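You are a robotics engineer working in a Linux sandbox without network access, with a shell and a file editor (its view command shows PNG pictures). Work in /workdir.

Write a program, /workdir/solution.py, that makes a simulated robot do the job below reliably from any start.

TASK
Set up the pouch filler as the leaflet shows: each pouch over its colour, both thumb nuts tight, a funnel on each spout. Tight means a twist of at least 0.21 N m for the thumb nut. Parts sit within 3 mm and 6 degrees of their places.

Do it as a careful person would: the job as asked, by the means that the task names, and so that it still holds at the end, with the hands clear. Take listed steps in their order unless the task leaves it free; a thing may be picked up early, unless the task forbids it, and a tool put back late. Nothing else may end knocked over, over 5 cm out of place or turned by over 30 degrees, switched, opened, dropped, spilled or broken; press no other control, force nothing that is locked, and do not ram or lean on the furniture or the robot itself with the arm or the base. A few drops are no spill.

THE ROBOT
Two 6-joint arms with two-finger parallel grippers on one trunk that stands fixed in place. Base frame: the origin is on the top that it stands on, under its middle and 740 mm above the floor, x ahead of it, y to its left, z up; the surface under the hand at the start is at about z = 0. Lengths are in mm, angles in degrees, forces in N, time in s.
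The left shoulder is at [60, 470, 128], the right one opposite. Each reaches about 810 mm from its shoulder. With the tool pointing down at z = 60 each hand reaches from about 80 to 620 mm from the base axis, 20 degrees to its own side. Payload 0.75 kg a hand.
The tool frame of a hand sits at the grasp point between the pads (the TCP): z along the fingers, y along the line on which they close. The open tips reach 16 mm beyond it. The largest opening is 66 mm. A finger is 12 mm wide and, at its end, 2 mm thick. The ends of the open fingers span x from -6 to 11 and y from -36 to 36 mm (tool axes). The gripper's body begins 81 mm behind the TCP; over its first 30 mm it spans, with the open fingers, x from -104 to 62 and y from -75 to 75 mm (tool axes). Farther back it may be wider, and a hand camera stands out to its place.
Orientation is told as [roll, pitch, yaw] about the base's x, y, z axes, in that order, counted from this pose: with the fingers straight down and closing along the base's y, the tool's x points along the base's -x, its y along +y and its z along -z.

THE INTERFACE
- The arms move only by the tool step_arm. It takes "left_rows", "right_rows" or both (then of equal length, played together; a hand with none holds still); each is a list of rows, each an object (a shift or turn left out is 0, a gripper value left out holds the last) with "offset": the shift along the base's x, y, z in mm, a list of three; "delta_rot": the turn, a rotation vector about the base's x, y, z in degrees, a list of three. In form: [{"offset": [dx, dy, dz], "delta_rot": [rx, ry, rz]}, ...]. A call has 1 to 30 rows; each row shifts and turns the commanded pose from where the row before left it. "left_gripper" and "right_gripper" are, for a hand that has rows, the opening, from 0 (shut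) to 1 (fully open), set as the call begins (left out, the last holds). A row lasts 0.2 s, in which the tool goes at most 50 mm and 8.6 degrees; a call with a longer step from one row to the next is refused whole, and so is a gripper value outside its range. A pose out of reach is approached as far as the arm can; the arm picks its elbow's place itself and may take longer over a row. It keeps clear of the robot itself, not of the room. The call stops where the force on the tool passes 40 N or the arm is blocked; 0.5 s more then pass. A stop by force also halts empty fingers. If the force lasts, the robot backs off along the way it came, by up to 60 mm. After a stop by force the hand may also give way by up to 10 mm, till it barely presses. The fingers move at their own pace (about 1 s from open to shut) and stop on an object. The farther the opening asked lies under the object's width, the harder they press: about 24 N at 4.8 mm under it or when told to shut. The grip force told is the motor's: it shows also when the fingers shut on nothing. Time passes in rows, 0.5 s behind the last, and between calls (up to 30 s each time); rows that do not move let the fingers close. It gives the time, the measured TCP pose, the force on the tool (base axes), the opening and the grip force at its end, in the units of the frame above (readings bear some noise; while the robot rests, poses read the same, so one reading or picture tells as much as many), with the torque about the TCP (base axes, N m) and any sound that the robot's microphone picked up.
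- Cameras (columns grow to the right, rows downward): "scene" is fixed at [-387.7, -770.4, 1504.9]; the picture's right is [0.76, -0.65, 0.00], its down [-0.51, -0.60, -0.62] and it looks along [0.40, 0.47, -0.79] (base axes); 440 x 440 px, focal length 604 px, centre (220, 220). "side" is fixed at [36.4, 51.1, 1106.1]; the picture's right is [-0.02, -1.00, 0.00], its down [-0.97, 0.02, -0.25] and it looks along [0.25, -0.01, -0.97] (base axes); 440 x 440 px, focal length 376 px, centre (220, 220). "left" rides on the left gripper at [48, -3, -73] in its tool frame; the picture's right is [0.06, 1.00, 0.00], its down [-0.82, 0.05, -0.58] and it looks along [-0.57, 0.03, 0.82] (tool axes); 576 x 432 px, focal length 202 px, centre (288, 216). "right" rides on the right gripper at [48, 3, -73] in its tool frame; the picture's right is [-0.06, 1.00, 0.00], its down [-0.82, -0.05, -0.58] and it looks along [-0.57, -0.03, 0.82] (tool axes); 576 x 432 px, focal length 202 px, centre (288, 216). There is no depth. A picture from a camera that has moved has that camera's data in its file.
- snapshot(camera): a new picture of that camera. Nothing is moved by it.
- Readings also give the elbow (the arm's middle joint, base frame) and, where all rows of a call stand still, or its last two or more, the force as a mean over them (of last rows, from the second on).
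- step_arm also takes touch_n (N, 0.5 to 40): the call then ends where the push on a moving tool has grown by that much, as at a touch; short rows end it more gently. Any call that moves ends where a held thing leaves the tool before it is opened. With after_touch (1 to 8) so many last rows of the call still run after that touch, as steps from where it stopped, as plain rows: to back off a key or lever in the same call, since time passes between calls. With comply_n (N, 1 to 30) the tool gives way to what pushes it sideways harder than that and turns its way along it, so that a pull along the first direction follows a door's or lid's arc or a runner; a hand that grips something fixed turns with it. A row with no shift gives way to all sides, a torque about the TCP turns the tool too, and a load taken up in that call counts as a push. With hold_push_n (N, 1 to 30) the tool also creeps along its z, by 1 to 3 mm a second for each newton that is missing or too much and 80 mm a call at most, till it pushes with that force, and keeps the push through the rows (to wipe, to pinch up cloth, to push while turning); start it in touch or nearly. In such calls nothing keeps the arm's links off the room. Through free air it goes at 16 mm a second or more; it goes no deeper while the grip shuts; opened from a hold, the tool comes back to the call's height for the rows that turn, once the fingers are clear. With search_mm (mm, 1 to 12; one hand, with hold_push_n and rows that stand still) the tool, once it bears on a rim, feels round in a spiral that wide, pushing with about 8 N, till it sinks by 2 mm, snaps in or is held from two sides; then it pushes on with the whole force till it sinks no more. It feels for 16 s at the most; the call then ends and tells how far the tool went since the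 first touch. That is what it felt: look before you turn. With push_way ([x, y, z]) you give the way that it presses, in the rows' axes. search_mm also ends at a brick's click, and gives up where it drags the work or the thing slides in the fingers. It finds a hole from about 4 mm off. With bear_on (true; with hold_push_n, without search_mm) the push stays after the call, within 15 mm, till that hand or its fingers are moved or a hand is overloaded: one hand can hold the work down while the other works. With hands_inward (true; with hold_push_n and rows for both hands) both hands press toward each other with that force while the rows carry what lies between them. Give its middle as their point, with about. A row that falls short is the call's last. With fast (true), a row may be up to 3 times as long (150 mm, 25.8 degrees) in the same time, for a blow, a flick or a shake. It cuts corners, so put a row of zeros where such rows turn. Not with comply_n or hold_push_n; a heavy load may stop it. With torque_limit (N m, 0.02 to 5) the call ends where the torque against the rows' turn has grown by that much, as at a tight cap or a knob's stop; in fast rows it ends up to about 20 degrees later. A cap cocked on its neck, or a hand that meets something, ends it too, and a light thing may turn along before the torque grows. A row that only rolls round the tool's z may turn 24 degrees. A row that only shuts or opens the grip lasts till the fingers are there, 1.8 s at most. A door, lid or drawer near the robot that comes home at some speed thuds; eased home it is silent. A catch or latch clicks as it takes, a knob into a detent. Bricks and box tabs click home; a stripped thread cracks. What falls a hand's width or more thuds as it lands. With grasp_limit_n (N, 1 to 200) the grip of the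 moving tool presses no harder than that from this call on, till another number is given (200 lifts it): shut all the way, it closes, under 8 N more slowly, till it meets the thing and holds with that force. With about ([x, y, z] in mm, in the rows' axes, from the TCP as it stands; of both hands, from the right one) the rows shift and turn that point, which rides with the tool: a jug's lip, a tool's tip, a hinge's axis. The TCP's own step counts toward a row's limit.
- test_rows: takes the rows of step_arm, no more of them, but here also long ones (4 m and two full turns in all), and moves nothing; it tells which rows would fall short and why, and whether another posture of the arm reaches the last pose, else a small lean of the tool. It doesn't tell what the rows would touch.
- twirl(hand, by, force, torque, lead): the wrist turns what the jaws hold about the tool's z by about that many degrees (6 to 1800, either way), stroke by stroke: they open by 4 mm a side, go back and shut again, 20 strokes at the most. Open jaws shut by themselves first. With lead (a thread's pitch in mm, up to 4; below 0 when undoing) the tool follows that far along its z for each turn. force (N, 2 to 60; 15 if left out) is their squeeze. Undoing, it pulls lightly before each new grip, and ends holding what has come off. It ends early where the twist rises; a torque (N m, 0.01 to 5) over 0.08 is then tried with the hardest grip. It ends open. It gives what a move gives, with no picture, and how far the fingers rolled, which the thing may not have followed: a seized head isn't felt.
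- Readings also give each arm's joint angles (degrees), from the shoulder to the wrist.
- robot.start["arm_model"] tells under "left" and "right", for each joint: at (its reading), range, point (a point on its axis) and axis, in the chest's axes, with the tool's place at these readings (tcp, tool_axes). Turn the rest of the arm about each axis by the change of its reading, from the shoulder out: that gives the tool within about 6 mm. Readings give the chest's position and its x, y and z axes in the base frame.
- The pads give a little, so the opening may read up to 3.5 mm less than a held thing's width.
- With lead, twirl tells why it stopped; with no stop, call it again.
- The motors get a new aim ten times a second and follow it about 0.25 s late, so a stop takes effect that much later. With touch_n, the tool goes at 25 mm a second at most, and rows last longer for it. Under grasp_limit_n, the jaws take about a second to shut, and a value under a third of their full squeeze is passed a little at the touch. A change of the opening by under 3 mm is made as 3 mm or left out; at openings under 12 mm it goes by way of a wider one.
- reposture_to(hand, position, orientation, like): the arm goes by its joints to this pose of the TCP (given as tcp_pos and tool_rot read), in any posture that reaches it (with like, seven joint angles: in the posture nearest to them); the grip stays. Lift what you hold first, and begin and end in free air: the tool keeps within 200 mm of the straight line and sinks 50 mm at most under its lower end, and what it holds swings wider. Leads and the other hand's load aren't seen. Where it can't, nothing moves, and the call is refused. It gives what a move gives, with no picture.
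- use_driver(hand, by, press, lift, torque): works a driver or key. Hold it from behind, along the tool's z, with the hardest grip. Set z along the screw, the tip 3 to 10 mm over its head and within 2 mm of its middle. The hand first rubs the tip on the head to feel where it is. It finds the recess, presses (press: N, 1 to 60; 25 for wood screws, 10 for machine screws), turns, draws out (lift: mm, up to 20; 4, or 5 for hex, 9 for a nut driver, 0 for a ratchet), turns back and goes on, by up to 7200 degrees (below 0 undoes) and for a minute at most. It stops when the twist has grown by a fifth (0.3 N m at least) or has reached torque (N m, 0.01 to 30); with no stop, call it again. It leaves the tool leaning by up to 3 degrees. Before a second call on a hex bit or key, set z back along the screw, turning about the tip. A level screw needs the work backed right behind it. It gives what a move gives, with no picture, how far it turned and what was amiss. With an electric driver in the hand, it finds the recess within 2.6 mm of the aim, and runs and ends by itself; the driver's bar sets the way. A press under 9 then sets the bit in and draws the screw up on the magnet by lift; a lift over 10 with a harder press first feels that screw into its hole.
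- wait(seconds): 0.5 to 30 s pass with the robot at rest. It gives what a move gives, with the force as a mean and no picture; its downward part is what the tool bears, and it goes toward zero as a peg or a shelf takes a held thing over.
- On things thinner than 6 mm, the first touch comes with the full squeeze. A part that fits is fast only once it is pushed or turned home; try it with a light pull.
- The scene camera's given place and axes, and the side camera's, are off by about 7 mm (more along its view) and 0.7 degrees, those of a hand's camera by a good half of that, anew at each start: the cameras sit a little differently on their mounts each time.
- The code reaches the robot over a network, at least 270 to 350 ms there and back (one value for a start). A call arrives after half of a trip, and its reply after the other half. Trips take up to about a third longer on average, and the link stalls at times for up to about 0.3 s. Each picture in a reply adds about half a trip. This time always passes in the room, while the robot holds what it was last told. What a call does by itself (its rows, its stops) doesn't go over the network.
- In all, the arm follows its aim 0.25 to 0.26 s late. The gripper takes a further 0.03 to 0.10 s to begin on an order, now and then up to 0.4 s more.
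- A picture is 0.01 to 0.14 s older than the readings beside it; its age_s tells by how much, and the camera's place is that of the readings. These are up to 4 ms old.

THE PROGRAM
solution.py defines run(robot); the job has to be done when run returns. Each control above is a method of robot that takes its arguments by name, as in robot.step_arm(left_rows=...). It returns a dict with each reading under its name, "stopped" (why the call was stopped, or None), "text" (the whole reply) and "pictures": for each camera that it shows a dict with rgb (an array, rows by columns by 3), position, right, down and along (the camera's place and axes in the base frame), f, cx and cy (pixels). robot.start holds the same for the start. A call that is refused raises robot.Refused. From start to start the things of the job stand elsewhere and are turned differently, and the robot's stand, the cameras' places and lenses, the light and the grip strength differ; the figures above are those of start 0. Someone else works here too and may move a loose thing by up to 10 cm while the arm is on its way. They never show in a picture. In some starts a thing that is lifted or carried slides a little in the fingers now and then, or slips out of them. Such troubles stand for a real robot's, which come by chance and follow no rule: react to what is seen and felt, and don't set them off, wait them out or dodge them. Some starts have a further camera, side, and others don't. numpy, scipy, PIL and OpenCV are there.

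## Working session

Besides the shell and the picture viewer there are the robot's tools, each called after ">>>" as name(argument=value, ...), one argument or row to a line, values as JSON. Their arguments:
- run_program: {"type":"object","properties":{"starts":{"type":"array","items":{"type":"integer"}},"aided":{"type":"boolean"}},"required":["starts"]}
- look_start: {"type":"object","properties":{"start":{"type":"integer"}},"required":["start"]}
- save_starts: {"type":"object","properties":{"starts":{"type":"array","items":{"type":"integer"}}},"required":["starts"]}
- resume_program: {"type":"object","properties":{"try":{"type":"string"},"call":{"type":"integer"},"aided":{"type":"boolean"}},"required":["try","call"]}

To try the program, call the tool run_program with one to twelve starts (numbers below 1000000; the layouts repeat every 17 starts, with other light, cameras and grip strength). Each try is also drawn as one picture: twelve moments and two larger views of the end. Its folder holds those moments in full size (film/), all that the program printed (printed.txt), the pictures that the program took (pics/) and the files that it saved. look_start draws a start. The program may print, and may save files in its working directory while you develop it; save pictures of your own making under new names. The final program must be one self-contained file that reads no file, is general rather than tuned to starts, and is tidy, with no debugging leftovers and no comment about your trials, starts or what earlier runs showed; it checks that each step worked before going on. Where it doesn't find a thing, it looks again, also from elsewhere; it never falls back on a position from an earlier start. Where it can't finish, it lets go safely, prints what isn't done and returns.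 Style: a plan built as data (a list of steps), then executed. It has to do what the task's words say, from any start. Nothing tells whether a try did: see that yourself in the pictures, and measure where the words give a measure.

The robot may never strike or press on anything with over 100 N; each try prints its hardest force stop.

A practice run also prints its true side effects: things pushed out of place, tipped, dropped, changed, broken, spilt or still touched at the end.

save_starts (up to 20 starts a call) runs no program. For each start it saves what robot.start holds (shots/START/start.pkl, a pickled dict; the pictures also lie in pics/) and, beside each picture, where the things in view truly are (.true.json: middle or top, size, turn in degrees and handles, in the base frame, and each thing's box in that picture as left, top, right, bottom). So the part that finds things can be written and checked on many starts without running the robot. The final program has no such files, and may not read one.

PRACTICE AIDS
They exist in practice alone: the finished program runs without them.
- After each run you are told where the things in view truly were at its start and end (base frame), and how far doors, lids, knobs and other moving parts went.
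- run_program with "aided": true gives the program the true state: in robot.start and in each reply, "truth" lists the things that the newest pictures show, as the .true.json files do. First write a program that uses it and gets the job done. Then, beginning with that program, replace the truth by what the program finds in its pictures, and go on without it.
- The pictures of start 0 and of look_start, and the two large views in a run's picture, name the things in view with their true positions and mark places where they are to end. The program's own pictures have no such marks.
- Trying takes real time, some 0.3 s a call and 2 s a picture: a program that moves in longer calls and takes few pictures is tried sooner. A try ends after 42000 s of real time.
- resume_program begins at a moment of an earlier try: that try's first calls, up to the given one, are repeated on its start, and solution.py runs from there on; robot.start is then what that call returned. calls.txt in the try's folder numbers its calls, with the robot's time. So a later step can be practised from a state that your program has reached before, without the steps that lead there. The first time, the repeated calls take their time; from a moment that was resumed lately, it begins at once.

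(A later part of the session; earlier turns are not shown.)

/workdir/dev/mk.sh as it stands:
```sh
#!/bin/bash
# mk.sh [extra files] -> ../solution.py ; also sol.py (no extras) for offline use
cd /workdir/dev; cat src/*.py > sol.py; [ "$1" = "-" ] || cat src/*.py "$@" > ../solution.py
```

```bash
cd /workdir/dev; cat src/b_shapes.py src/c_vision.py
```

```text
# --------------------------------------------------------------------------- shapes

def block(length, width, low, high, x=0.0, y=0.0):
    return np.array(list(itertools.product(
        (x - length / 2, x + length / 2), (y - width / 2, y + width / 2), (low, high))))


def circle(radius, z, x=0.0, y=0.0, sides=24):
    angle = np.arange(sides) * 2 * np.pi / sides
    return np.c_[x + radius * np.cos(angle), y + radius * np.sin(angle), np.full(sides, z)]


def lathe(*profile, **where):
    """The corners of a round piece whose profile is given as (radius, z) pairs."""
    return np.concatenate([circle(radius, z, **where) for radius, z in profile])


def rim(radius, z, x, sides):
    """Edge samples of the upper rim of a round hole."""
    out, up = circle(1, 0, sides=sides), np.tile(UP, (sides, 1))
    stretch = np.cross(up, out) * 2 * np.pi * radius / sides
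    return np.stack([circle(radius, z, x, sides=sides), stretch, -out, up], 1)


def edge_samples(hull, spacing=5.0):
    """Points on a convex piece's edges, each with its stretch of edge and both face normals."""
    samples = []
    normals = hull.equations[:, :3]
    for face, corners in enumerate(hull.simplices):
        for corner, other in enumerate(hull.neighbors[face]):
            if other > face and normals[face] @ normals[other] < 0.99999:
                start, end = hull.points[np.delete(corners, corner)]
                count = int(norm(end - start) / spacing) + 1
                step = (end - start) / count
                samples += [(start + step * (k + 0.5), step, normals[face], normals[other])
                            for k in range(count)]
    return np.array(samples)


class Shape:
    """A union of convex pieces, each of one colour, standing on z = 0.

    Only those edges of the pieces that `trusted` picks are looked for in pictures.
    """

    def __init__(self, *pieces, holes=(), trusted=None, rests=(np.eye(4),), period=180):
        self.colour, self.rests, self.period = pieces[0][0], rests, period
        hulls = [ConvexHull(corners) for _, corners in pieces]
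        planes = [np.unique(hull.equations.round(5), axis=0) for hull in hulls]
        self.planes = np.concatenate(planes)
        self.firsts = np.cumsum([0] + [len(p) for p in planes[:-1]])
        self.piece_colours = np.array([colour for colour, _ in pieces])
        self.pieces = [corners for _, corners in pieces]
        self.corners = np.concatenate(self.pieces)
        self.middle = (self.corners.min(0) + self.corners.max(0)) / 2
        self.radius = norm(self.corners - self.middle, axis=1).max()
        samples = [edge_samples(hull) for hull in hulls]
        if trusted:
            samples = [s[trusted(*s[:, 0].T)] for s in samples]
        self.samples = np.concatenate(samples + list(holes))
        counts = [len(s) for s in samples] + [len(h) for h in holes]
        self.colours = np.repeat(list(self.piece_colours) + [self.colour] * len(holes), counts)
        self.in_hole = np.repeat([False] * len(samples) + [True] * len(holes), counts)

    def distance(self, points):
        """How far the points are outside the shape, at least."""
        heights = points @ self.planes[:, :3].T + self.planes[:, 3]
        return np.maximum.reduceat(heights, self.firsts, axis=-1).min(-1)

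    def hides(self, eye, points, margin, colours=None):
        """Which points lie behind the shape, or before a piece of it that has their colour."""
        start = self.planes[:, :3] @ eye + self.planes[:, 3] - margin
        rate = (points - eye) @ self.planes[:, :3].T + 1e-9
        enter = np.maximum.reduceat(np.where(rate < 0, -start / rate, 0), self.firsts, axis=1)
        leave = np.minimum.reduceat(np.where(rate > 0, -start / rate, 99), self.firsts, axis=1)
        counts = enter < 1
        if colours is not None:
            counts |= colours[:, None] == self.piece_colours
        return ((np.maximum(enter, 0) < leave) & counts).any(1)


def lying(turn, corners):
    """The pose in which a shape, turned like this, rests on the table."""
    return shift(z=-carry(turn, corners)[:, 2].min()) @ turn


def pouch_shape(colour):
    along = np.sin(np.linspace(0, 2 * np.pi, 16, endpoint=False))
    along = np.arcsin(along) / (np.pi / 2)
    across = np.where(abs(np.arange(16) - 8) < 4, -1, 1) * (1 - along**2)
    sections = ((0, 37.8, 15), (25, 40.6, 18.7), (55, 43.4, 13.5), (80, 44.9, 4.9), (98, 43, 1.3))
    body = np.concatenate([np.c_[half_width * along, half_depth * across, np.full(16, z)]
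                           for z, half_width, half_depth in sections])
    return Shape((colour, body), ("pale", lathe((7.9, 101.6), (7.9, 106.4), sides=16)),
                 ("pale", lathe((4.55, 106.4), (4.55, 118.1), sides=16)),
                 rests=(np.eye(4), lying(spin(X, 98), body), lying(spin(X, -98), body)))


def finger_shape(sign):
    """A finger in the tool frame, with its gripping face at y = 0."""
    blade = np.array([(9, 0.3, 16.7), (-1.3, 0, 15.9), (-1.3, 2, 15.9), (-27.6, 7.3, -57),
                      (9.4, 38, -37), (-22, 30, -57)])
    pieces = blade, block(50, 66, -68, -41, y=41), np.r_[blade[[0, 3, 4]], [(22, 8, -46)]]
    return Shape(*[("dark", piece * (1, sign, 1)) for piece in pieces],
                 trusted=lambda x, y, z: (z > -25) & (abs(y) < 14))


POST_X, POST_SHOULDER, POST_TOP, DECK = 150.0, 120.0, 141.0, 14.0
SLOTS_X = 57.0 * np.array([-1.5, -0.5, 0.5, 1.5])
BRIDGE_THICK = 10.0

STAND = Shape(
    ("pale", block(334.9, 130.1, 0, DECK)),
    *[("pale", lathe((radius, low), (radius, high), x=x, sides=12)) for x in (-POST_X, POST_X)
      for radius, low, high in ((8, DECK, POST_SHOULDER), (3.9, POST_SHOULDER, 140.4))],
    trusted=lambda x, y, z: (z > 110) | (z > DECK - 0.01) & ((abs(x) > 165) | (abs(y) > 60)))
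RACK = Shape(("pale", block(235.7, 103, 0, 40.3)), trusted=lambda x, y, z: z > 25)
BRIDGE = Shape(("blue", block(336.3, 44, 0, BRIDGE_THICK)), trusted=lambda x, y, z: z > 1,
               holes=[rim(12.65, BRIDGE_THICK, x, 16) for x in SLOTS_X]
               + [rim(5.1, BRIDGE_THICK, x, 8) for x in (-POST_X, POST_X)])
KNOB = lathe((15.2, 6), (15.2, 19.2), sides=8)
NUT = Shape(("dark", KNOB), ("brass", lathe((9, 0), (9, 6), sides=8)),
            trusted=lambda x, y, z: np.hypot(x, y) > 12, period=45)
FUNNEL_PIECES = [lathe((26.3, 56.3), (26.3, 40), (13.5, 18)), lathe((15.8, 9.5), (15.8, 17)),
                 lathe((10.5, 0), (10.5, 18))]
FUNNEL = Shape(*[("pale", piece) for piece in FUNNEL_PIECES], period=0,
               rests=(np.eye(4), lying(spin(Y, 72), np.concatenate(FUNNEL_PIECES))))
POUCHES = {colour: pouch_shape(colour) for colour in ("kale", "carrot")}
HOLDER = Shape(("dark", block(134.7, 134.7, 0, 13.7)), trusted=lambda x, y, z: z > 13, period=90)
FINGERS = {sign: finger_shape(sign) for sign in (-1, 1)}


class Thing:
    """A shape with a pose: in the base frame, or in the tool frame of the arm that bears it."""

    def __init__(self, name, shape, pose, bearer=None):
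        self.name, self.shape, self.pose, self.bearer = name, shape, pose, bearer
        self.error = np.zeros(6)

    @property
    def middle(self):
        return carry(self.pose, self.shape.middle[None])[0]


# ------------------------------------------------------------------------- pictures

def soft(values):
    return 1 / (1 + np.exp(-np.clip(values, -20, 20)))


def log_colours(rgb):
    """Brightness, and hue along magenta-green and along red-blue."""
    image = cv2.GaussianBlur(rgb.astype(np.float32), (0, 0), 0.7)
    red, green, blue = np.moveaxis(np.log(image + 8), -1, 0)
    return image.mean(2), red + blue - 2 * green, red - blue


def table_tone(pictures):
    """The table's brightness and hues to one camera: the commonest bright, greenish colour."""
    pixels = np.concatenate([np.stack(log_colours(p["rgb"]), -1)[:170:3, ::3].reshape(-1, 3)
                             for p in pictures])
    pixels = pixels[(pixels[:, 0] > 60) & (abs(pixels[:, 2]) < 0.6)]
    near = pixels[:, 1] < np.percentile(pixels[:, 1], 50)
    for _ in range(4):
        tone = np.median(pixels[near], 0)
        near = (abs(pixels[:, 1] - tone[1]) < 0.05) & (abs(pixels[:, 2] - tone[2]) < 0.15)
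    return tone


def sample(image, pixels):
    maps = pixels.astype(np.float32)
    return cv2.remap(image, maps[..., 0], maps[..., 1], cv2.INTER_LINEAR,
                     borderMode=cv2.BORDER_REPLICATE)


class View:
    """A hand camera's picture, sorted into colours, and where the camera was."""

    SPREAD = np.array([0.4, 0.4, 0.4, 0.08, 0.08, 0.08])

    def __init__(self, arm, picture, opening):
        self.arm, self.spread, self.error = arm, self.SPREAD, np.zeros(6)
        self.joints = arm.solve(read_camera(picture) @ inv(arm.given_mount))
        self.focal, self.centre = picture["f"], np.array([picture["cx"], picture["cy"]]) - 0.5
        self.size = np.array(picture["rgb"].shape[1::-1])
        self.fingers = [Thing("finger", FINGERS[sign], shift(y=sign * opening / 2), arm)
                        for sign in FINGERS]
        grey, magenta, red = log_colours(picture["rgb"])
        magenta, red = magenta - arm.tone[1], red - arm.tone[2]
        table = soft((0.09 - abs(magenta)) / 0.02) * soft((0.25 - abs(red)) / 0.04)
        lit = (table > 0.8) & (grey > 40)
        light = grey / (np.percentile(grey[lit], 60) if lit.sum() > 3000 else arm.tone[0])
        dark = soft((0.34 - light) / 0.025)
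        colours = {"table": table * (1 - dark),
                   "pale": soft((magenta - 0.08) / 0.018) * soft((0.33 - abs(red)) / 0.04) * (1 - dark),
                   "dark": dark * soft((0.5 - abs(red)) / 0.06) * soft((magenta + 0.3) / 0.06),
                   "blue": soft((-red - 0.6) / 0.08), "kale": soft((-magenta - 0.24) / 0.05),
                   "carrot": soft((red - 0.62) / 0.07) * soft((magenta + 0.15) / 0.05) * (1 - dark)}
        self.colours = {name: (255 * share).astype(np.uint8) for name, share in colours.items()}
        self.image = np.dstack([picture["rgb"], np.clip(magenta, -0.5, 0.5) * grey]).astype(np.float32)
        self.locate()

    def locate(self):
        self.frames = self.arm.true_frames(self.joints)
        self.tool = nudged(self.frames[-1], self.error)
        self.camera = self.tool @ self.arm.mount

    def pose_of(self, thing):
        return self.tool @ thing.pose if thing.bearer else thing.pose

    def project(self, points):
        local = (points - self.camera[:3, 3]) @ self.camera[:3, :3]
        depth = local[..., 2]
        return local[..., :2] / np.maximum(depth, 1)[..., None] * self.focal + self.centre, depth

    def open_area(self):
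        """A mask of the picture's part that the gripper does not cover."""
        mask = np.full(self.size[::-1], 255, np.uint8)
        for finger in self.fingers:
            for piece in finger.shape.pieces:
                pixels = self.project(carry(self.pose_of(finger), piece))[0]
                cv2.fillConvexPoly(mask, cv2.convexHull(pixels.astype(np.int32)), 0)
        mask[-25:] = 0
        return cv2.erode(mask, np.ones((9, 9)))

    def share(self, colour, pixels):
        return sample(self.colours[colour], pixels) / 255

    def outline(self, thing, others):
        """The thing's edge samples that stand out in this picture, and their outward normals."""
        pose, eye, shape = self.pose_of(thing), self.camera[:3, 3], thing.shape
        points, stretch, *faces = np.moveaxis(shape.samples @ pose[:3, :3].T, 1, 0)
        points = points + pose[:3, 3]
        facing = [((eye - points) * face).sum(1) > 0 for face in faces]
        pixels, depth = self.project(points)
        shown = (facing[0] != facing[1]) & (depth > 15)
        shown &= (pixels > 4).all(1) & (pixels < self.size - (5, 25)).all(1)
        index = np.flatnonzero(shown)
        for other in [thing] + [t for t in self.fingers + others if t is not thing]:
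            if len(index) and other.bearer in (None, self.arm):
                back = inv(self.pose_of(other))
                local_eye, local = carry(back, eye[None])[0], carry(back, points[index])
                miss = norm(np.cross(unit(local - local_eye), other.shape.middle - local_eye), axis=1)
                if other is thing:
                    hidden = shape.hides(local_eye, local, -0.05, shape.colours[index])
                    index = index[~hidden | shape.in_hole[index]]
                elif miss.min() < other.shape.radius + 2:
                    index = index[~other.shape.hides(local_eye, local, 1.5, shape.colours[index])]
        points, pixels = points[index], pixels[index]
        along = (self.project(points + stretch[index] / 100)[0] - pixels) * 100
        normals = unit(along[:, ::-1] * (-1, 1))
        outward = faces[0][index] + faces[1][index]
        normals *= np.sign(((self.project(points + outward / 100)[0] - pixels) * normals).sum(1))[:, None]
        return points, pixels, normals, np.minimum(norm(along, axis=1) / 5, 1), shape.colours[index]

    def match(self, thing, others, reach):
        """Looks for the thing's outline within reach pixels of where it is expected."""
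        points, pixels, normals, weights, colours = self.outline(thing, others)
        if not len(points):
            return None
        steps = np.arange(-np.ceil(reach) - 4.5, np.ceil(reach) + 2.6, 0.5)
        lines = pixels[:, None] + steps[:, None] * normals[:, None]
        own = np.zeros(lines.shape[:2])
        for colour in set(colours):
            own[colours == colour] = self.share(colour, lines[colours == colour])
        values = sample(self.image, lines)
        slope = np.pad(norm(values[:, 2:] - values[:, :-2], axis=2), ((0, 0), (1, 1)))
        inside = np.maximum.reduce([own[:, :-14], own[:, 4:-10], own[:, 6:-8]])
        border = np.pad(inside * (1 - own[:, 14:]), ((0, 0), (9, 5)))
        best = np.argmax(slope * border * np.exp(-0.5 * (steps / reach)**2), 1).clip(5, len(steps) - 6)
        rows, around = np.arange(len(best)), np.arange(-3, 4)
        peak = slope[rows[:, None], best[:, None] + around]
        peak = np.maximum(peak - peak.max(1, keepdims=True) / 2, 1e-9)
        offsets = steps[best] + (peak @ around) / peak.sum(1) / 2
        found = (border[rows, best] > 0.4) & (slope[rows, best] > 5)
        return Match(points, pixels + normals * offsets[:, None], normals, weights, found, offsets)


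Match = namedtuple("Match", "points pixels normals weights found offsets")


# ---------------------------------------------------------- fitting poses to pictures

def twists(axes, origin):
    """How points move, as (shift at the base origin, turn), under shifts along and turns about axes."""
    turns = np.radians(axes.T)
    return np.block([[axes, np.cross(origin, turns).T], [np.zeros((3, 3)), turns.T]])


def camera_twists(view):
    """The camera's motion under each of its arm's errors."""
    axes = np.radians([f[:3, axis] * sign for f, axis, sign
                       in zip(view.frames, (Z, Y, Y, X, Y, X), view.arm.signs)])
    joints = np.c_[np.cross([f[:3, 3] for f in view.frames[:6]], axes), axes].T
    return np.c_[joints, np.eye(6, 3), twists(view.tool[:3, :3], view.camera[:3, 3])]


def adjust(views, scene, spreads, reaches, fixed=(), arms=(), steady=False):
    """Moves things, views and arm errors till the outlines lie on the pictures' edges.

    spreads tells how far each free thing may be off, along and about the base's axes
    (or the tool's, if it is held). The fixed things only serve to locate the cameras,
    which steady keeps where they are.
    """
    spreads = {**spreads, **{view: view.spread for view in views if not steady},
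               **{arm: arm.SPREAD for arm in arms}}
    ends = np.cumsum([len(spread) for spread in spreads.values()])
    where = {owner: np.arange(end - len(spreads[owner]), end) for owner, end in zip(spreads, ends)}
    stiffness = np.concatenate(list(spreads.values())).astype(float)**-2
    guesses = {thing: thing.pose for thing in spreads if isinstance(thing, Thing)}
    for thing in guesses:
        thing.error = np.zeros(6)
    for reach in reaches:
        matches = []
        for view in views:
            for thing in [*guesses, *fixed, *(view.fingers if view.arm in arms else ())]:
                match = view.match(thing, scene, reach) if thing.bearer in (None, view.arm) else None
                if match and match.found.any():
                    match = Match(*[column[match.found] for column in match])
                    matches.append((view, thing, carry(inv(view.pose_of(thing)), match.points), match))
        for scale in (reach / 2, reach / 4, reach / 6):
            normal = np.diag(stiffness)
            slope = stiffness * np.concatenate([owner.error for owner in spreads])
            for view, thing, local, match in matches:
                pose = view.pose_of(thing)
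                points = carry(pose, local)
                pixels, depth = view.project(points)
                misses = ((pixels - match.pixels) * match.normals).sum(1)
                pull = np.c_[match.normals * view.focal, -((pixels - view.centre) * match.normals).sum(1)]
                pull = pull @ view.camera[:3, :3].T / depth[:, None]
                parts = {}
                if thing in where:
                    parts[thing] = twists(view.tool[:3, :3] if thing.bearer else np.eye(3), pose[:3, 3])
                if view.arm in where:
                    parts[view.arm] = -camera_twists(view) * (np.arange(15) >= 9 * bool(thing.bearer))
                if view in where and not thing.bearer:
                    parts[view] = -twists(np.eye(3), view.tool[:3, 3])
                if parts:
                    index = np.concatenate([where[owner] for owner in parts])
                    rows = np.c_[pull, np.cross(points, pull)] @ np.hstack(list(parts.values()))
                    noise = max(scale, 0.4)
                    weighted = rows.T * match.weights / (noise**2 + misses**2)
                    normal[np.ix_(index, index)] += weighted @ rows
                    slope[index] += weighted @ misses
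            step = np.linalg.solve(normal, -slope)
            for owner in spreads:
                owner.error = owner.error + step[where[owner]]
            for thing, guess in guesses.items():
                thing.pose = nudged(guess, thing.error)
            for view in () if steady else views:
                view.locate()


def support(views, scene, thing):
    """The share of the thing's visible outline that the pictures bear out, and that outline's size."""
    matches = [m for m in (view.match(thing, scene, 2.5) for view in views) if m]
    seen = sum(m.weights.sum() for m in matches)
    return sum(m.weights[m.found & (abs(m.offsets) < 1.3)].sum() for m in matches) / (seen + 1), seen
```

```bash
cd /workdir/dev; cat src/d_finding.py src/f_motion.py; cat t4.py off.py
```

```text
# ------------------------------------------------------------------- finding things

CELL = 4.0
GRID = np.stack(np.meshgrid(np.arange(-40, 860, CELL), np.arange(-660, 780, CELL), indexing="ij"), -1)
LEVELS = np.array([8.0, 17, 30, 42, 54, 74, 94])
UPRIGHT = np.array([20, 20, 2, 0.02, 0.02, 15])
TUMBLED = np.array([20, 20, 4, 10, 10, 15])


def spread_of(thing):
    return UPRIGHT if tilt_of(thing.pose) < 3 else TUMBLED


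def top_view(view, image, z):
    """The image laid onto the grid at height z, and how sharp it is there."""
    corner = np.array([[CELL, 0, GRID[0, 0, 0]], [0, CELL, GRID[0, 0, 1]], [0, 0, z], [0, 0, 1]])
    lens = np.array([[view.focal, 0, view.centre[0]], [0, view.focal, view.centre[1]], [0, 0, 1]])
    warp = (lens @ inv(view.camera)[:3] @ corner)[:, [1, 0, 2]]
    laid = cv2.warpPerspective(image, warp, GRID.shape[1::-1], flags=cv2.INTER_LINEAR | cv2.WARP_INVERSE_MAP)
    rows, columns = np.ogrid[:GRID.shape[0], :GRID.shape[1]]
    depth = (warp[2, 0] * columns + warp[2, 1] * rows + warp[2, 2]).astype(np.float32)
    return laid.astype(np.float32) / 255, (depth > 20) * (200 / np.maximum(depth, 200))**2


def evidence(views, colour, levels):
    """For each level and cell: 1 where all pictures show the colour, -1 where they see through it."""
    votes, weights = np.zeros((2, len(levels)) + GRID.shape[:2], np.float32)
    for view in views:
        image = np.dstack([view.colours[colour], view.colours["table"], view.open_area()])
        for k, z in enumerate(levels):
            laid, sharpness = top_view(view, image, z)
            weight = sharpness * laid[..., 2]
            votes[k] += weight * (laid[..., 0] - 2 * laid[..., 1])
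            weights[k] += weight
    return np.clip(votes / (weights + 0.02), -1, 1)


def stencil(shape, pose, levels):
    """Weights that reward the shape's cross-sections and penalise a fringe around them."""
    half = int(norm(carry(pose, shape.corners)[:, :2], axis=1).max() / CELL) + 4
    steps = CELL * np.arange(-half, half + 1)
    points = np.stack(np.meshgrid(steps, steps, levels, indexing="ij"), -1)
    outside = np.moveaxis(shape.distance(carry(inv(pose), points)), -1, 0)
    inside = outside < 0
    covered = np.minimum.accumulate(outside[::-1])[::-1]
    fringe = (covered > 1) & (covered < 11) & (inside.sum((1, 2)) > 0)[:, None, None]
    return (inside / inside.sum() - 0.6 * fringe / fringe.sum()).astype(np.float32)


def guesses(views, shape, allowed, most, least=0.4):
    """The likeliest resting poses of a shape whose middle is in an allowed cell."""
    levels = LEVELS[LEVELS < shape.pieces[0][:, 2].max()]
    layers = evidence(views, shape.colour, levels)
    results = []
    for rest in shape.rests:
        rest = shift(*-carry(rest, shape.middle[None])[0, :2]) @ rest
        period = shape.period or (1 if tilt_of(rest) < 1 else 360)
        poses = spin(Z, np.arange(0, period, min(20, 800 / shape.radius))) @ rest
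        scores = np.array([sum(cv2.filter2D(layer, -1, weights, borderType=cv2.BORDER_CONSTANT)
                               for layer, weights in zip(layers, stencil(shape, pose, levels))
                               if weights.any()) for pose in poses])
        best = np.where(allowed, scores.max(0), -1)
        for _ in range(most):
            cell = np.unravel_index(best.argmax(), best.shape)
            if best[cell] > least:
                results.append((best[cell], shift(*GRID[cell]) @ poses[scores[:, cell[0], cell[1]].argmax()]))
            best[norm(GRID - GRID[cell], axis=-1) < 0.5 * shape.radius] = -1
    return [pose for _, pose in sorted(results, key=lambda result: -result[0])]


def overlap(thing, other):
    """Whether the thing's core lies inside the other thing."""
    core = carry(thing.pose, (thing.shape.corners + thing.shape.middle) / 2)
    inside = other.shape.distance(carry(inv(other.pose), core)) < 0
    return inside.mean() > 0.2


def find(views, scene, name, shape, count, allowed):
    """Up to count things of this shape that the pictures bear out and the scene still lacks."""
    scored = []
    taken = footprint([t for t in scene if t.shape.colour == shape.colour and not t.bearer], 0)
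    for pose in guesses(views, shape, allowed & ~taken, count + 3):
        thing = Thing(name, shape, pose)
        adjust(views, scene, {thing: spread_of(thing)}, (8, 5, 3, 2), steady=True)
        share, size = support(views, scene, thing)
        if share > 0.45 and size > 5:
            scored.append((share, thing))
    found = []
    for _, thing in sorted(scored, key=lambda item: -item[0]):
        if len(found) < count and not any(overlap(thing, other) for other in found):
            found.append(thing)
    return found


def footprint(things, margin):
    """The cells that lie under these things or within margin of them."""
    mask = np.zeros(GRID.shape[:2], np.uint8)
    for thing in things:
        cells = (carry(thing.pose, thing.shape.corners)[:, 1::-1] - GRID[0, 0, ::-1]) / CELL
        cv2.fillConvexPoly(mask, cv2.convexHull(cells.round().astype(np.int32)), 1)
    return distances(mask) <= margin


def distances(mask):
    """For each cell, how far it is to the nearest cell of the mask."""
    return cv2.distanceTransform((mask == 0).astype(np.uint8), cv2.DIST_L2, 5).clip(0, 999) * CELL


class Room:
    """The walls behind and beside the table, the leaflets before them, and unknown clutter."""

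    CLUTTER_HIGH, LEAFLET_HIGH, LEAFLET_DEEP = 112, 265, 193

    def __init__(self, views):
        best, votes, weights = np.zeros((3,) + GRID.shape[:2], np.float32)
        for view in views:
            laid, sharpness = top_view(view, np.dstack([view.colours["table"], view.open_area()]), 0)
            weight = sharpness * laid[..., 1]
            best = np.maximum(best, laid[..., 0] * (weight > 0.08))
            votes += weight * laid[..., 0]
            weights += weight
        self.bare = votes > 0.45 * weights + 0.01
        _, labels, sizes, _ = cv2.connectedComponentsWithStats((best > 0.7).astype(np.uint8))
        table = labels == 1 + sizes[1:, cv2.CC_STAT_AREA].argmax()
        self.back = GRID[table.sum(1) > 12, 0, 0].max()
        self.side = GRID[0, table.sum(0) > 25, 1].max()
        self.clutter = np.full(GRID.shape[:2], 999.0)
        self.leaflets = list(self.find_leaflets(table))

    def find_leaflets(self, table):
        """A leaflet leans back from where the table ends well short of the wall."""
        ys, ends = GRID[0, :, 1], np.where(table, GRID[..., 0], 0).max(0)
        short = (ends < self.back - 90) & (ends > self.back - 300)
        for columns in np.split(np.arange(len(ys)), np.flatnonzero(np.diff(short)) + 1):
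            if short[columns[0]] and len(columns) > 20:
                slope, foot = siegelslopes(ends[columns], ys[columns])
                corners = [(foot + slope * y + x, y, z) for y in ys[columns[[0, -1]]] + (-8, 8) for x, z
                           in ((0, 0), (self.LEAFLET_DEEP, 0), (self.LEAFLET_DEEP, self.LEAFLET_HIGH))]
                yield Thing("leaflet", Shape(("pale", np.array(corners))), np.eye(4))

    def within(self, margin):
        return (GRID[..., 0] < self.back - margin) & (GRID[..., 1] < self.side - margin)

    def note_clutter(self, scene):
        self.bare |= footprint(scene, 28)
        rest = cv2.morphologyEx((~self.bare & self.within(25)).astype(np.uint8), cv2.MORPH_OPEN,
                                np.ones((6, 6)))
        self.clutter = distances(rest)


# --------------------------------------------------------------------------- moving

class Trouble(Exception):
    """A step did not go as planned and has to be taken up afresh."""


class Arm(Chain):
    """Moves one arm. aim is the pose that it was last told, in terms of its readings."""

    PLAY = np.array([0.3, 1.2, 0.35, 0.25, 0.3, 0.25])

    def __init__(self, robot, hand):
        self.robot, self.hand, self.reading = robot, hand, robot.start
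        self.aim = read_tool(robot.start, hand)
        super().__init__(1 if hand == "left" else -1,
                         inv(self.aim) @ read_camera(robot.start["pictures"][hand]))
        self.heading = np.zeros(6)
        self.slip = np.zeros(6)
        self.tone = None

    @property
    def joints(self):
        return self.solve(read_tool(self.reading, self.hand))

    @property
    def tool(self):
        return nudged(self.true_tool(self.joints), self.slip)

    @property
    def opening(self):
        return self.reading[self.hand + "_gripper_width"]

    def play(self, poses, opening=None, **options):
        """Plays the poses as rows; tells whether all of them ran."""
        if opening is not None:
            options[self.hand + "_gripper"] = float(np.clip(opening / 66, 0, 1))
        for first in range(0, len(poses), 30):
            part = [self.aim, *poses[first:first + 30]]
            steps = [gap(a, b).tolist() for a, b in zip(part, part[1:])]
            rows = [{"offset": step[:3], "delta_rot": step[3:]} for step in steps]
            self.reading = self.robot.step_arm(**{self.hand + "_rows": rows}, **options)
            if self.reading["stopped"]:
                self.aim = read_tool(self.reading, self.hand)
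                return False
            self.aim = part[-1]
        return True

    def steer(self, waypoints, pace=40.0, rest=0, **options):
        """Moves the aim through joint waypoints at up to pace mm a row, easing in and out."""
        path = np.array([self.solve(self.aim), *waypoints])
        fine = np.concatenate([np.linspace(a, b, 25) for a, b in zip(path, path[1:])])
        tools = self.frames(fine)[-1]
        turns = Rotation.from_matrix(tools[1:, :3, :3] @ tools[:-1, :3, :3].transpose(0, 2, 1)).magnitude()
        rows = np.maximum(norm(np.diff(tools[:, :3, 3], axis=0), axis=1) / pace, np.degrees(turns) / 7)
        done = np.r_[0, np.cumsum(rows + 1e-9)]
        count = int(done[-1]) + 1
        marks = np.cumsum([0.4] + [1] * count + [0.4]) if count > 1 else np.ones(1)
        joints = np.array([np.interp(marks / marks[-1] * done[-1], done, q) for q in fine.T]).T
        last = path[-1] - path[-2]
        self.heading = np.where(abs(last) > 0.02, np.sign(last), self.heading)
        poses = list(self.frames(joints)[-1])
        return self.play(poses + poses[-1:] * rest, **options)

    def reach(self, goal, pace=12.0, **options):
        """A short move to a true tool pose that makes up for the joints' lag and play."""
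        change = self.joints_for(nudged(goal, -self.slip)) - self.joints
        if np.isnan(change).any():
            raise Trouble("a pose is out of reach")
        change[abs(change) < 0.1 * self.PLAY] = 0
        change += self.PLAY * np.sign(change) * (np.sign(change) != self.heading)
        return self.steer([self.solve(self.aim) + change], pace, rest=1, **options)

    def grip(self, opening, **options):
        self.play([self.aim] * 2, opening, **options)

    def forget_aim(self):
        """Sets the aim anew after a control that moves it by itself."""
        self.aim = read_tool(self.reading, self.hand)
        self.reading = self.robot.reposture_to(
            hand=self.hand, position=self.reading[self.hand + "_tcp_pos"],
            orientation=self.reading[self.hand + "_tool_rot"], like=self.reading[self.hand + "_joint angles"])

    def picture(self):
        return self.robot.snapshot(camera=self.hand)["pictures"][self.hand]


def hand_pose(x, y, z, yaw=0.0, tilt=0.0, bearing=0.0):
    """Fingers down, turned by yaw, then tilted so that they point toward the bearing."""
    return shift(x, y, z) @ spin(Z, bearing) @ spin(Y, -tilt) @ spin(Z, yaw - bearing) @ FINGERS_DOWN


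PARK = (330, 400, 300, 0, 0, 0)
SURVEY = [(330, 300, 300, -20, 0, 0), (330, 140, 260, 0, 0, 0), (410, 200, 300, 0, 25, 0),
          (400, 380, 300, 60, 15, 40), (360, 370, 320, 95, 0, 0), (330, 200, 230, 60, 20, 10),
          (190, 160, 300, 0, 0, 0), (340, 60, 240, -45, 35, -70), (260, 110, 280, -90, 0, 0),
          (220, 190, 280, -185, 0, 0), (400, 150, 260, -150, 15, -120), (390, 330, 300, -90, 0, 0)]


def own_side(arm, station):
    return hand_pose(*np.multiply(station, (1, arm.side, 1, arm.side, 1, arm.side)))
from off import *
def survey(arms,V):
    A=list(arms.values()); t0=time.time()
    S=[Thing(n,s,guesses(V,s,True,1,-1)[0]) for n,s in (('bridge',BRIDGE),)]
    adjust(V,S,{t:REST for t in S},(24,20,14,10,6,4),arms=A); print('t',time.time()-t0,support(V,S,S[0]))
    room=Room(V); survey.room=room; print(room.back,room.side); S+=room.leaflets
    for n,s,c in (('stand',STAND,1),('rack',RACK,1),('holder',HOLDER,1)): S+=find(V,S,n,s,c,room.within(15))
    adjust(V,S,{t:REST for t in S if t.name!='leaflet'},(5,3,2),arms=A); print('t',time.time()-t0)
    for n,s,c in (('kale',POUCHES['kale'],2),('carrot',POUCHES['carrot'],2),('funnel',FUNNEL,4),('nut',NUT,2)): S+=find(V,S,n,s,c,room.within(15)); print(n,round(time.time()-t0,1),end=' ')
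    adjust(V,S,{t:spread_of(t)*[1,1,.02 if t.shape.radius>70 else 1,1,1,1] for t in S if t.name!='leaflet'},(3,2,2),arms=A); print('t',time.time()-t0)
    room.note_clutter(S)
    return S
if __name__=='__main__':
    arms,V,T=load(sys.argv[1],('survey',)); TT=true_things(T)
    S=survey(arms,V)
    for a in arms.values(): print(a.error)
    for t in S:
        if t.name=='leaflet': print(t.shape.corners[[0,3]].ravel()); continue
        c=min([x for x in TT if x.shape is t.shape],key=lambda x:norm(x.middle-t.middle))
        print(t.name,t.middle,t.middle-c.middle,round(tilt_of(t.pose)),np.round(support(V,S,t),2))
    im=np.dstack([survey.room.bare*100+(survey.room.clutter>0)*155]*3).astype(np.uint8)
    for t in S:
        for p in t.shape.pieces: cv2.polylines(im,[cv2.convexHull(np.round((carry(t.pose,p)[:,:2]-GRID[0,0])/CELL).astype(np.int32)[:,::-1].copy())],True,(255,0,0))
    montage([im[::-1,::-1]],'../v/a.png',1,3)
import pickle,sys,time,os
os.system('/workdir/dev/mk.sh -')
from sol import *
import sol
from mont import montage
np.set_printoptions(precision=2,suppress=True,linewidth=170)
SIDE={'left':1,'right':-1}
def load(run,tags=('survey',''),start=None):
    log,S=pickle.load(open(f'/workdir/runs/{run}/log.pkl','rb'))
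    st=pickle.load(open(f'/workdir/shots/{run.split("start")[1]}/start.pkl','rb'))
    S=[s for s in S if s['cam'] in SIDE]
    arms={h:Chain(SIDE[h],inv(read_tool(st,h))@read_camera(st['pictures'][h])) for h in SIDE}
    for h in arms: arms[h].tone=table_tone([s for s in S if s['cam']==h][:12]); arms[h].name=h
    V=[]
    for i,s in enumerate(S):
        if tags is None or s['tag'] in tags:
            v=View(arms[s['cam']],s,s['read'][s['cam']+'_gripper_width']); v.i=i; v.tag=s['tag']; V.append(v)
    T={}
    for s in S:
        for t in s['truth'] or []: T.setdefault((t['name'],round(t['centre'][0]/12),round(t['centre'][1]/12)),t)
    return arms,V,list(T.values())
def shape_of(n):
    for k,s in (('stand',sol.STAND),('rack',sol.RACK),('bridge',sol.BRIDGE),('nut',sol.NUT),('small funnel',sol.FUNNEL),('holder',sol.HOLDER),('kale pouch',sol.POUCHES['kale']),('carrot pouch',sol.POUCHES['carrot'])):
        if k in n: return s
def true_things(T):
    out=[]
    for t in T:
        s=shape_of(t['name'])
        if s: out.append(Thing(t['name'],s,shift(*t['centre'])@spin(Z,t['yaw'])@spin(Y,t['tilt'])@shift(z=-t['size'][2]/2+(.5 if t['size'][2] in(141,119,19) else 0)*-1))); out[-1].t=t
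    return out
def draw(v,scene,k=2,box=None,reach=2.5,things=None):
    im=cv2.resize(v.image[...,:3].astype(np.uint8),None,fx=k,fy=k,interpolation=cv2.INTER_CUBIC)
    for t in things or scene+v.fingers:
        if t.bearer not in(None,v.arm): continue
        m=v.match(t,scene,reach)
        if m:
            for p,f,o in zip(v.project(m.points)[0],m.found,m.offsets):
                cv2.circle(im,tuple(np.round(((p+.5)*k-.5)*8).astype(int)),8 if k>1 else 5,(0,255,0) if f and abs(o)<.7 else (255,255,0) if f else (255,0,0),-1,shift=3)
    if box: im=im[box[1]*k:box[3]*k,box[0]*k:box[2]*k]
    return im
REST=np.array([30,30,.05,.02,.02,10])
```

```bash
cd /workdir; ls; ls runs shots start0 start0/pics; cat tools_list.py; python3 tools_list.py | cut -c1-260 | head -120; cat dev/exp5.py; cat dev/mont.py
```

```text
dev
pics
runs
shots
solution.py
start0
tools_list.py
v
runs:
002_start0
003_start0
004_start12
004_start4
004_start7
005_start4
006_start4
007_start11
007_start15
007_start5
008_start0
008_start13
008_start2

shots:
0
1
10
11
12
13
14
15
16
2
3
4
5
6
7
8
9

start0:
pics

start0/pics:
000_left.json
000_left.png
000_right.json
000_right.png
000_scene.json
000_scene.png
000_side.json
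000_side.png
import json,glob,pickle,sys
for s in range(17):
    d=pickle.load(open(f'shots/{s}/start.pkl','rb'))
    print('== start',s,list(d['pictures']), d['left_tcp_pos'],d['right_tcp_pos'],d['left_tool_rot'],d['right_tool_rot'],d['chest position'], 'sh',d['arm_model']['left']['point'][1],d['arm_model']['right']['point'][1])
    for c,p in d['pictures'].items(): print('   cam',c,p['position'],p['f'],p['rgb'].shape)
    T={}
    for f in glob.glob(f'shots/{s}/pics/*.true.json'):
        for t in json.load(open(f))['things']:
            T[(t['name'],tuple(t['centre']))]=t
    for k in sorted(T):
        t=T[k]; print('     ',t['name'],t['centre'],t['size'],t['yaw'],t['tilt'],{a:b for a,b in t.items() if a not in('name','centre','size','yaw','tilt','box','foot_top_z')} or '')
== start 0 ['scene', 'right', 'left', 'side'] [299.7, 187.0, 246.9] [349.6, -47.8, 215.9] [0.6, 0.5, -0.2] [-0.7, 0.6, 0.2] [-0.2, 0.2, 128.1] sh [60.0, 470.0, 0.0] [60.0, -470.0, 0.0]
   cam scene [-387.7 -770.4 1504.9] 604.4 (440, 440, 3)
   cam right [302.7 -42.9 290.4] 202.4 (432, 576, 3)
   cam left [251.7 183.6 319.8] 202.4 (432, 576, 3)
   cam side [  36.4   51.1 1106.1] 375.5 (440, 440, 3)
      blue bridge [245.0, 27.0, 5.0] [336.0, 44.0, 10.0] -89.0 0 
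      empty carrot pouch [150.0, -306.0, 60.0] [89.0, 36.0, 119.0] 144.0 0 
      empty carrot pouch [335.0, -225.0, 60.0] [89.0, 36.0, 119.0] -176.0 0 
      empty kale pouch [123.0, 65.0, 60.0] [89.0, 36.0, 119.0] 15.0 0 
      empty kale pouch [454.0, -312.0, 60.0] [89.0, 36.0, 119.0] -89.0 0 
      filling stand [368.0, 49.0, 71.0] [335.0, 131.0, 141.0] -89.0 0 
      funnel holder [448.0, 345.0, 7.0] [135.0, 135.0, 14.0] -90.0 0 
      leaflet [611.0, 10.0, 133.0] [420.0, 193.0, 265.0] -90.0 0 
      pouch rack [294.0, 376.0, 20.0] [236.0, 103.0, 40.0] -96.0 0 
      pusher [398.0, -405.0, 39.0] [50.0, 50.0, 78.0] -90.0 0 
      small funnel [146.0, 266.0, 28.0] [52.0, 52.0, 56.0] -176.0 0 
      small funnel [459.0, 458.0, 28.0] [52.0, 52.0, 56.0] 87.0 0 
      small funnel [618.0, 440.0, 28.0] [52.0, 52.0, 56.0] -162.0 0 
      small funnel [671.0, 289.0, 28.0] [52.0, 52.0, 56.0] -48.0 0 
      thumb nut [171.0, 170.0, 10.0] [31.0, 31.0, 19.0] -46.0 0 
      thumb nut [477.0, 207.0, 10.0] [31.0, 31.0, 19.0] 76.0 0 
== start 1 ['scene', 'right', 'left', 'side'] [329.6, 124.4, 217.3] [325.7, -135.5, 217.0] [0.6, 0.6, -0.4] [-0.8, 0.6, 0.2] [0.2, -0.1, 128.1] sh [60.0, 470.0, 0.0] [60.0, -470.0, 0.0]
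   cam scene [-216.7 -748.8 1038.5] 604.4 (440, 440, 3)
   cam right [ 279.4 -130.6  291.6] 202.4 (432, 576, 3)
   cam left [280.8 121.9 289.5] 202.4 (432, 576, 3)
   cam side [ 503.7  107.8 1095.3] 400.9 (440, 440, 3)
      auger [288.0, -460.0, 49.0] [73.0, 73.0, 98.0] -90.0 0 
      blue bridge [206.0, -5.0, 5.0] [336.0, 44.0, 10.0] -79.0 0 
      empty carrot pouch [365.0, -354.0, 60.0] [89.0, 36.0, 119.0] 109.0 0 
      empty carrot pouch [469.0, -184.0, 60.0] [89.0, 36.0, 119.0] 93.0 0 
      empty kale pouch [259.0, -309.0, 60.0] [89.0, 36.0, 119.0] -158.0 0 
      empty kale pouch [470.0, -381.0, 60.0] [89.0, 36.0, 119.0] 15.0 0 
      filling stand [357.0, -5.0, 71.0] [335.0, 131.0, 141.0] -90.0 0 
      funnel holder [438.0, 248.0, 7.0] [135.0, 135.0, 14.0] -93.0 0 
      leaflet [634.0, -31.0, 133.0] [420.0, 193.0, 265.0] -88.0 0 
      pouch rack [297.0, 315.0, 20.0] [236.0, 103.0, 40.0] -92.0 0 
      small funnel [167.0, 258.0, 28.0] [52.0, 52.0, 56.0] -150.0 0 
      small funnel [445.0, 446.0, 28.0] [52.0, 52.0, 56.0] 30.0 0 
      small funnel [482.0, 288.0, 33.0] [52.0, 52.0, 56.0] -93.0 0 
      small funnel [607.0, 242.0, 28.0] [52.0, 52.0, 56.0] 135.0 0 
      thumb nut [467.0, -68.0, 10.0] [31.0, 31.0, 19.0] 38.0 0 
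      thumb nut [482.0, 69.0, 10.0] [31.0, 31.0, 19.0] -58.0 0 
== start 2 ['scene', 'right', 'left', 'side'] [306.9, 174.9, 262.3] [319.3, -148.8, 217.3] [0.5, 0.5, -0.2] [-0.6, 0.6, 0.3] [-0.1, -0.1, 127.8] sh [60.0, 470.0, 0.0] [60.0, -470.0, 0.0]
   cam scene [ 525.4 -601.3  769. ] 432.2 (440, 440, 3)
   cam right [ 273.  -146.4  291.6] 202.4 (432, 576, 3)
   cam left [260.8 171.8 335.3] 202.4 (432, 576, 3)
   cam side [-152.9  -47.8 1033.5] 408.6 (440, 440, 3)
      auger [288.0, -460.0, 49.0] [73.0, 73.0, 98.0] -90.0 0 
      blue bridge [256.0, -24.0, 5.0] [336.0, 44.0, 10.0] -92.0 0 
      empty carrot pouch [411.0, -323.0, 60.0] [89.0, 36.0, 119.0] 55.0 0 
      empty carrot pouch [453.0, -232.0, 60.0] [89.0, 36.0, 119.0] -175.0 0 
      empty kale pouch [122.0, -85.0, 60.0] [89.0, 36.0, 119.0] 122.0 0 
      empty kale pouch [235.0, -330.0, 60.0] [89.0, 36.0, 119.0] -133.0 0 
      filling stand [369.0, -7.0, 71.0] [335.0, 131.0, 141.0] -88.0 0 
      funnel holder [461.0, 292.0, 7.0] [135.0, 135.0, 14.0] -94.0 0 
      pouch rack [283.0, 312.0, 20.0] [236.0, 103.0, 40.0] -84.0 0 
      pusher [398.0, -455.0, 39.0] [50.0, 50.0, 78.0] -90.0 0 
      small funnel [168.0, 194.0, 28.0] [52.0, 52.0, 56.0] -93.0 0 
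      small funnel [377.0, 198.0, 21.0] [52.0, 52.0, 56.0] 155.0 72 
      small funnel [420.0, 425.0, 28.0] [52.0, 52.0, 56.0] -38.0 0 
      small funnel [493.0, 155.0, 28.0] [52.0, 52.0, 56.0] 53.0 0 
      thumb nut [108.0, 16.0, 10.0] [31.0, 31.0, 19.0] -15.0 0 
      thumb nut [486.0, -20.0, 10.0] [31.0, 31.0, 19.0] 127.0 0 
== start 3 ['scene', 'right', 'left', 'side'] [335.6, 106.9, 216.4] [306.9, -174.6, 258.7] [0.8, 0.6, -0.3] [-0.7, 0.4, 0.3] [-0.1, 0.1, 128.0] sh [60.0, 470.0, 0.0] [60.0, -470.0, 0.0]
   cam scene [ 328.2 -737.4  619.8] 522.4 (440, 440, 3)
   cam right [ 258.7 -170.6  333.1] 202.4 (432, 576, 3)
   cam left [287.9 102.3 289.5] 202.4 (432, 576, 3)
   cam side [ 121.9  134.1 1088.2] 315.9 (440, 440, 3)
      auger [288.0, -460.0, 49.0] [73.0, 73.0, 98.0] -90.0 0 
      blue bridge [242.0, -5.0, 5.0] [336.0, 44.0, 10.0] -90.0 0 
      empty carrot pouch [297.0, -310.0, 60.0] [89.0, 36.0, 119.0] -97.0 0 
      empty carrot pouch [464.0, -94.0, 60.0] [89.0, 36.0, 119.0] -93.0 0 
      empty kale pouch [149.0, -266.0, 60.0] [89.0, 36.0, 119.0] -13.0 0 
      empty kale pouch [452.0, -287.0, 60.0] [89.0, 36.0, 119.0] 97.0 0 
      filling stand [353.0, -15.0, 71.0] [335.0, 131.0, 141.0] -90.0 0 
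      funnel holder [431.0, 260.0, 7.0] [135.0, 135.0, 14.0] -92.0 0 
      leaflet [650.0, -2.0, 133.0] [420.0, 193.0, 265.0] -90.0 0 
      pouch rack [232.0, 346.0, 20.0] [236.0, 103.0, 40.0] 60.0 0 
      small funnel [380.0, 435.0, 28.0] [52.0, 52.0, 56.0] 95.0 0 
      small funnel [388.0, 220.0, 33.0] [52.0, 52.0, 56.0] -92.0 0 
      small funnel [474.0, 123.0, 28.0] [52.0, 52.0, 56.0] -65.0 0 
      small funnel [524.0, 395.0, 28.0] [52.0, 52.0, 56.0] -95.0 0 
      thumb nut [141.0, -85.0, 10.0] [31.0, 31.0, 19.0] 157.0 0 
      thumb nut [499.0, 50.0, 10.0] [31.0, 31.0, 19.0] 49.0 0 
== start 4 ['scene', 'right', 'left', 'side'] [349.7, 48.4, 215.4] [273.0, -224.6, 316.6] [0.9, 0.6, -0.2] [-0.5, 0.6, 0.2] [-0.1, 0.0, 128.0] sh [60.0, 470.0, 0.0] [60.0, -470.0, 0.0]
   cam scene [ 528.8 -798.5 1156.7] 604.4 (440, 440, 3)
   cam right [ 226.8 -220.8  391. ] 202.4 (432, 576, 3)
   cam left [302.3  45.6 288.4] 202.4 (432, 576, 3)
   cam side [   5.8   44.9 1078.6] 393.5 (440, 440, 3)
      auger [288.0, -460.0, 49.0] [73.0, 73.0, 98.0] -90.0 0 
      blue bridge [240.0, -5.0, 5.0] [336.0, 44.0, 10.0] -90.0 0 
      empty carrot pouch [126.0, -40.0, 60.0] [89.0, 36.0, 119.0] -150.0 0 
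      empty carrot pouch [485.0, -140.0, 60.0] [89.0, 36.0, 119.0] 5.0 0 
      empty kale pouch [187.0, -330.0, 60.0] [89.0, 36.0, 119.0] -78.0 0 
      empty kale pouch [346.0, -321.0, 60.0] [89.0, 36.0, 119.0] -21.0 0 
      filling stand [357.0, -5.0, 71.0] [335.0, 131.0, 141.0] -90.0 0 
      funnel holder [454.0, 321.0, 7.0] [135.0, 135.0, 14.0] -90.0 0 
      leaflet [642.0, -5.0, 133.0] [420.0, 193.0, 265.0] -90.0 0 
      pouch rack [133.0, 301.0, 20.0] [236.0, 103.0, 40.0] -159.0 0 
      small funnel [329.0, 235.0, 28.0] [52.0, 52.0, 56.0] -176.0 0 
      small funnel [412.0, 278.0, 33.0] [52.0, 52.0, 56.0] -90.0 0 
      small funnel [482.0, 198.0, 28.0] [52.0, 52.0, 56.0] 79.0 0 
      small funnel [592.0, 274.0, 28.0] [52.0, 52.0, 56.0] 163.0 0 
      thumb nut [439.0, -218.0, 10.0] [31.0, 31.0, 19.0] 60.0 0 
      thumb nut [443.0, -305.0, 10.0] [31.0, 31.0, 19.0] 118.0 0 
== start 5 ['scene', 'right', 'left', 'side'] [328.2, 128.2, 217.0] [292.9, -197.4, 308.1] [0.7, 0.5, -0.3] [-0.4, 0.6, 0.3] [0.2, 0.1, 128.2] sh [60.0, 470.0, 0.0] [60.0, -470.0, 0.0]
   cam scene [ 577.9 -815.  1096.9] 604.4 (440, 440, 3)
   cam right [ 246.7 -195.5  382.9] 202.4 (432, 576, 3)
   cam left [282.2 125.  289.9] 202.4 (432, 576, 3)
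   cam side [ -83.   342.2 1356.1] 578.0 (440, 440, 3)
      auger [288.0, -460.0, 49.0] [73.0, 73.0, 98.0] -90.0 0 
      blue bridge [218.0, -38.0, 5.0] [336.0, 44.0, 10.0] -92.0 0 
      empty carrot pouch [488.0, -173.0, 60.0] [89.0, 36.0, 119.0] -67.0 0 
      empty carrot pouch [499.0, -314.0, 60.0] [89.0, 36.0, 119.0] 85.0 0 
      empty kale pouch [271.0, -354.0, 60.0] [89.0, 36.0, 119.0] -42.0 0 
      empty kale pouch [398.0, -283.0, 60.0] [89.0, 36.0, 119.0] -127.0 0 
      filling stand [351.0, 10.0, 71.0] [335.0, 131.0, 141.0] -91.0 0 
      funnel holder [445.0, 302.0, 7.0] [135.0, 135.0, 14.0] -88.0 0 
      leaflet [652.0, -9.0, 133.0] [420.0, 193.0, 265.0] -90.0 0 
      pouch rack [282.0, 389.0, 20.0] [236.0, 103.0, 40.0] -89.0 0 


def run(robot):
    L,R=Arm(robot,'left'),Arm(robot,'right')
    for a in (L,R):
        a.forget_aim(); print(a.reading['text'][:60].replace('\n',' '),gap(a.aim,read_tool(a.reading,a.hand)))
        a.steer([a.solve(own_side(a,PARK))])
    for a in (L,R):
        for st in SURVEY:
            ok=a.steer([a.solve(own_side(a,st))],rest=1); a.picture()
            if not ok: print('stop',st,a.reading['stopped'])
        a.steer([a.solve(own_side(a,PARK))])
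    rng=np.random.default_rng(0)
    for a,st in ((L,(360,150,200,0,0,0)),(L,(360,0,200,-90,25,-90)),(L,(360,-85,220,-90,40,-90)),(R,(360,150,200,0,0,0)),(R,(360,-80,200,-60,35,-60))):
      for k in range(2):
        g=shift(*rng.normal(0,15,2),0)@own_side(a,st)
        a.steer([a.solve(shift(*rng.normal(0,40,2),70)@g)]); a.steer([a.solve(shift(z=40)@g)],rest=1)
        out=[gap(shift(z=40)@g,a.tool)]
        for z in (28,18,10,4,0,0,0):
            a.reach(shift(z=z)@g); out.append(gap(shift(z=z)@g,a.tool))
        out=np.array(out); print(a.hand[0],'xy',norm(out[:,:2],axis=1).round(1),'z',out[:,2].round(1),'rot',norm(out[:,3:],axis=1).round(1))
      a.steer([a.solve(own_side(a,PARK))])
import sys,pickle,numpy as np,cv2
def montage(ims,out,cols=3,scale=1.0,labels=None):
    ims=[cv2.resize(np.ascontiguousarray(i),None,fx=scale,fy=scale,interpolation=cv2.INTER_CUBIC if scale>=1 else cv2.INTER_AREA) for i in ims]
    H=max(i.shape[0] for i in ims);W=max(i.shape[1] for i in ims)
    M=np.zeros((H*((len(ims)+cols-1)//cols),W*cols,3),np.uint8)
    for k,i in enumerate(ims):
        i=i.copy()
        cv2.putText(i,str(labels[k] if labels else k),(4,14),0,0.5,(255,0,0),1)
        M[k//cols*H:k//cols*H+i.shape[0],k%cols*W:k%cols*W+i.shape[1]]=i
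    cv2.imwrite(out,M[...,::-1])
if __name__=='__main__':
    log,shots=pickle.load(open(sys.argv[1]+'/log.pkl','rb'))
    idx=eval(sys.argv[2]) if len(sys.argv)>2 else range(len(shots))
    rows=int(sys.argv[3]) if len(sys.argv)>3 else 432
    montage([shots[i]['rgb'][:rows] for i in idx],'/workdir/v/a.png',labels=[f"{i} {shots[i]['tag']}" for i in idx])
```

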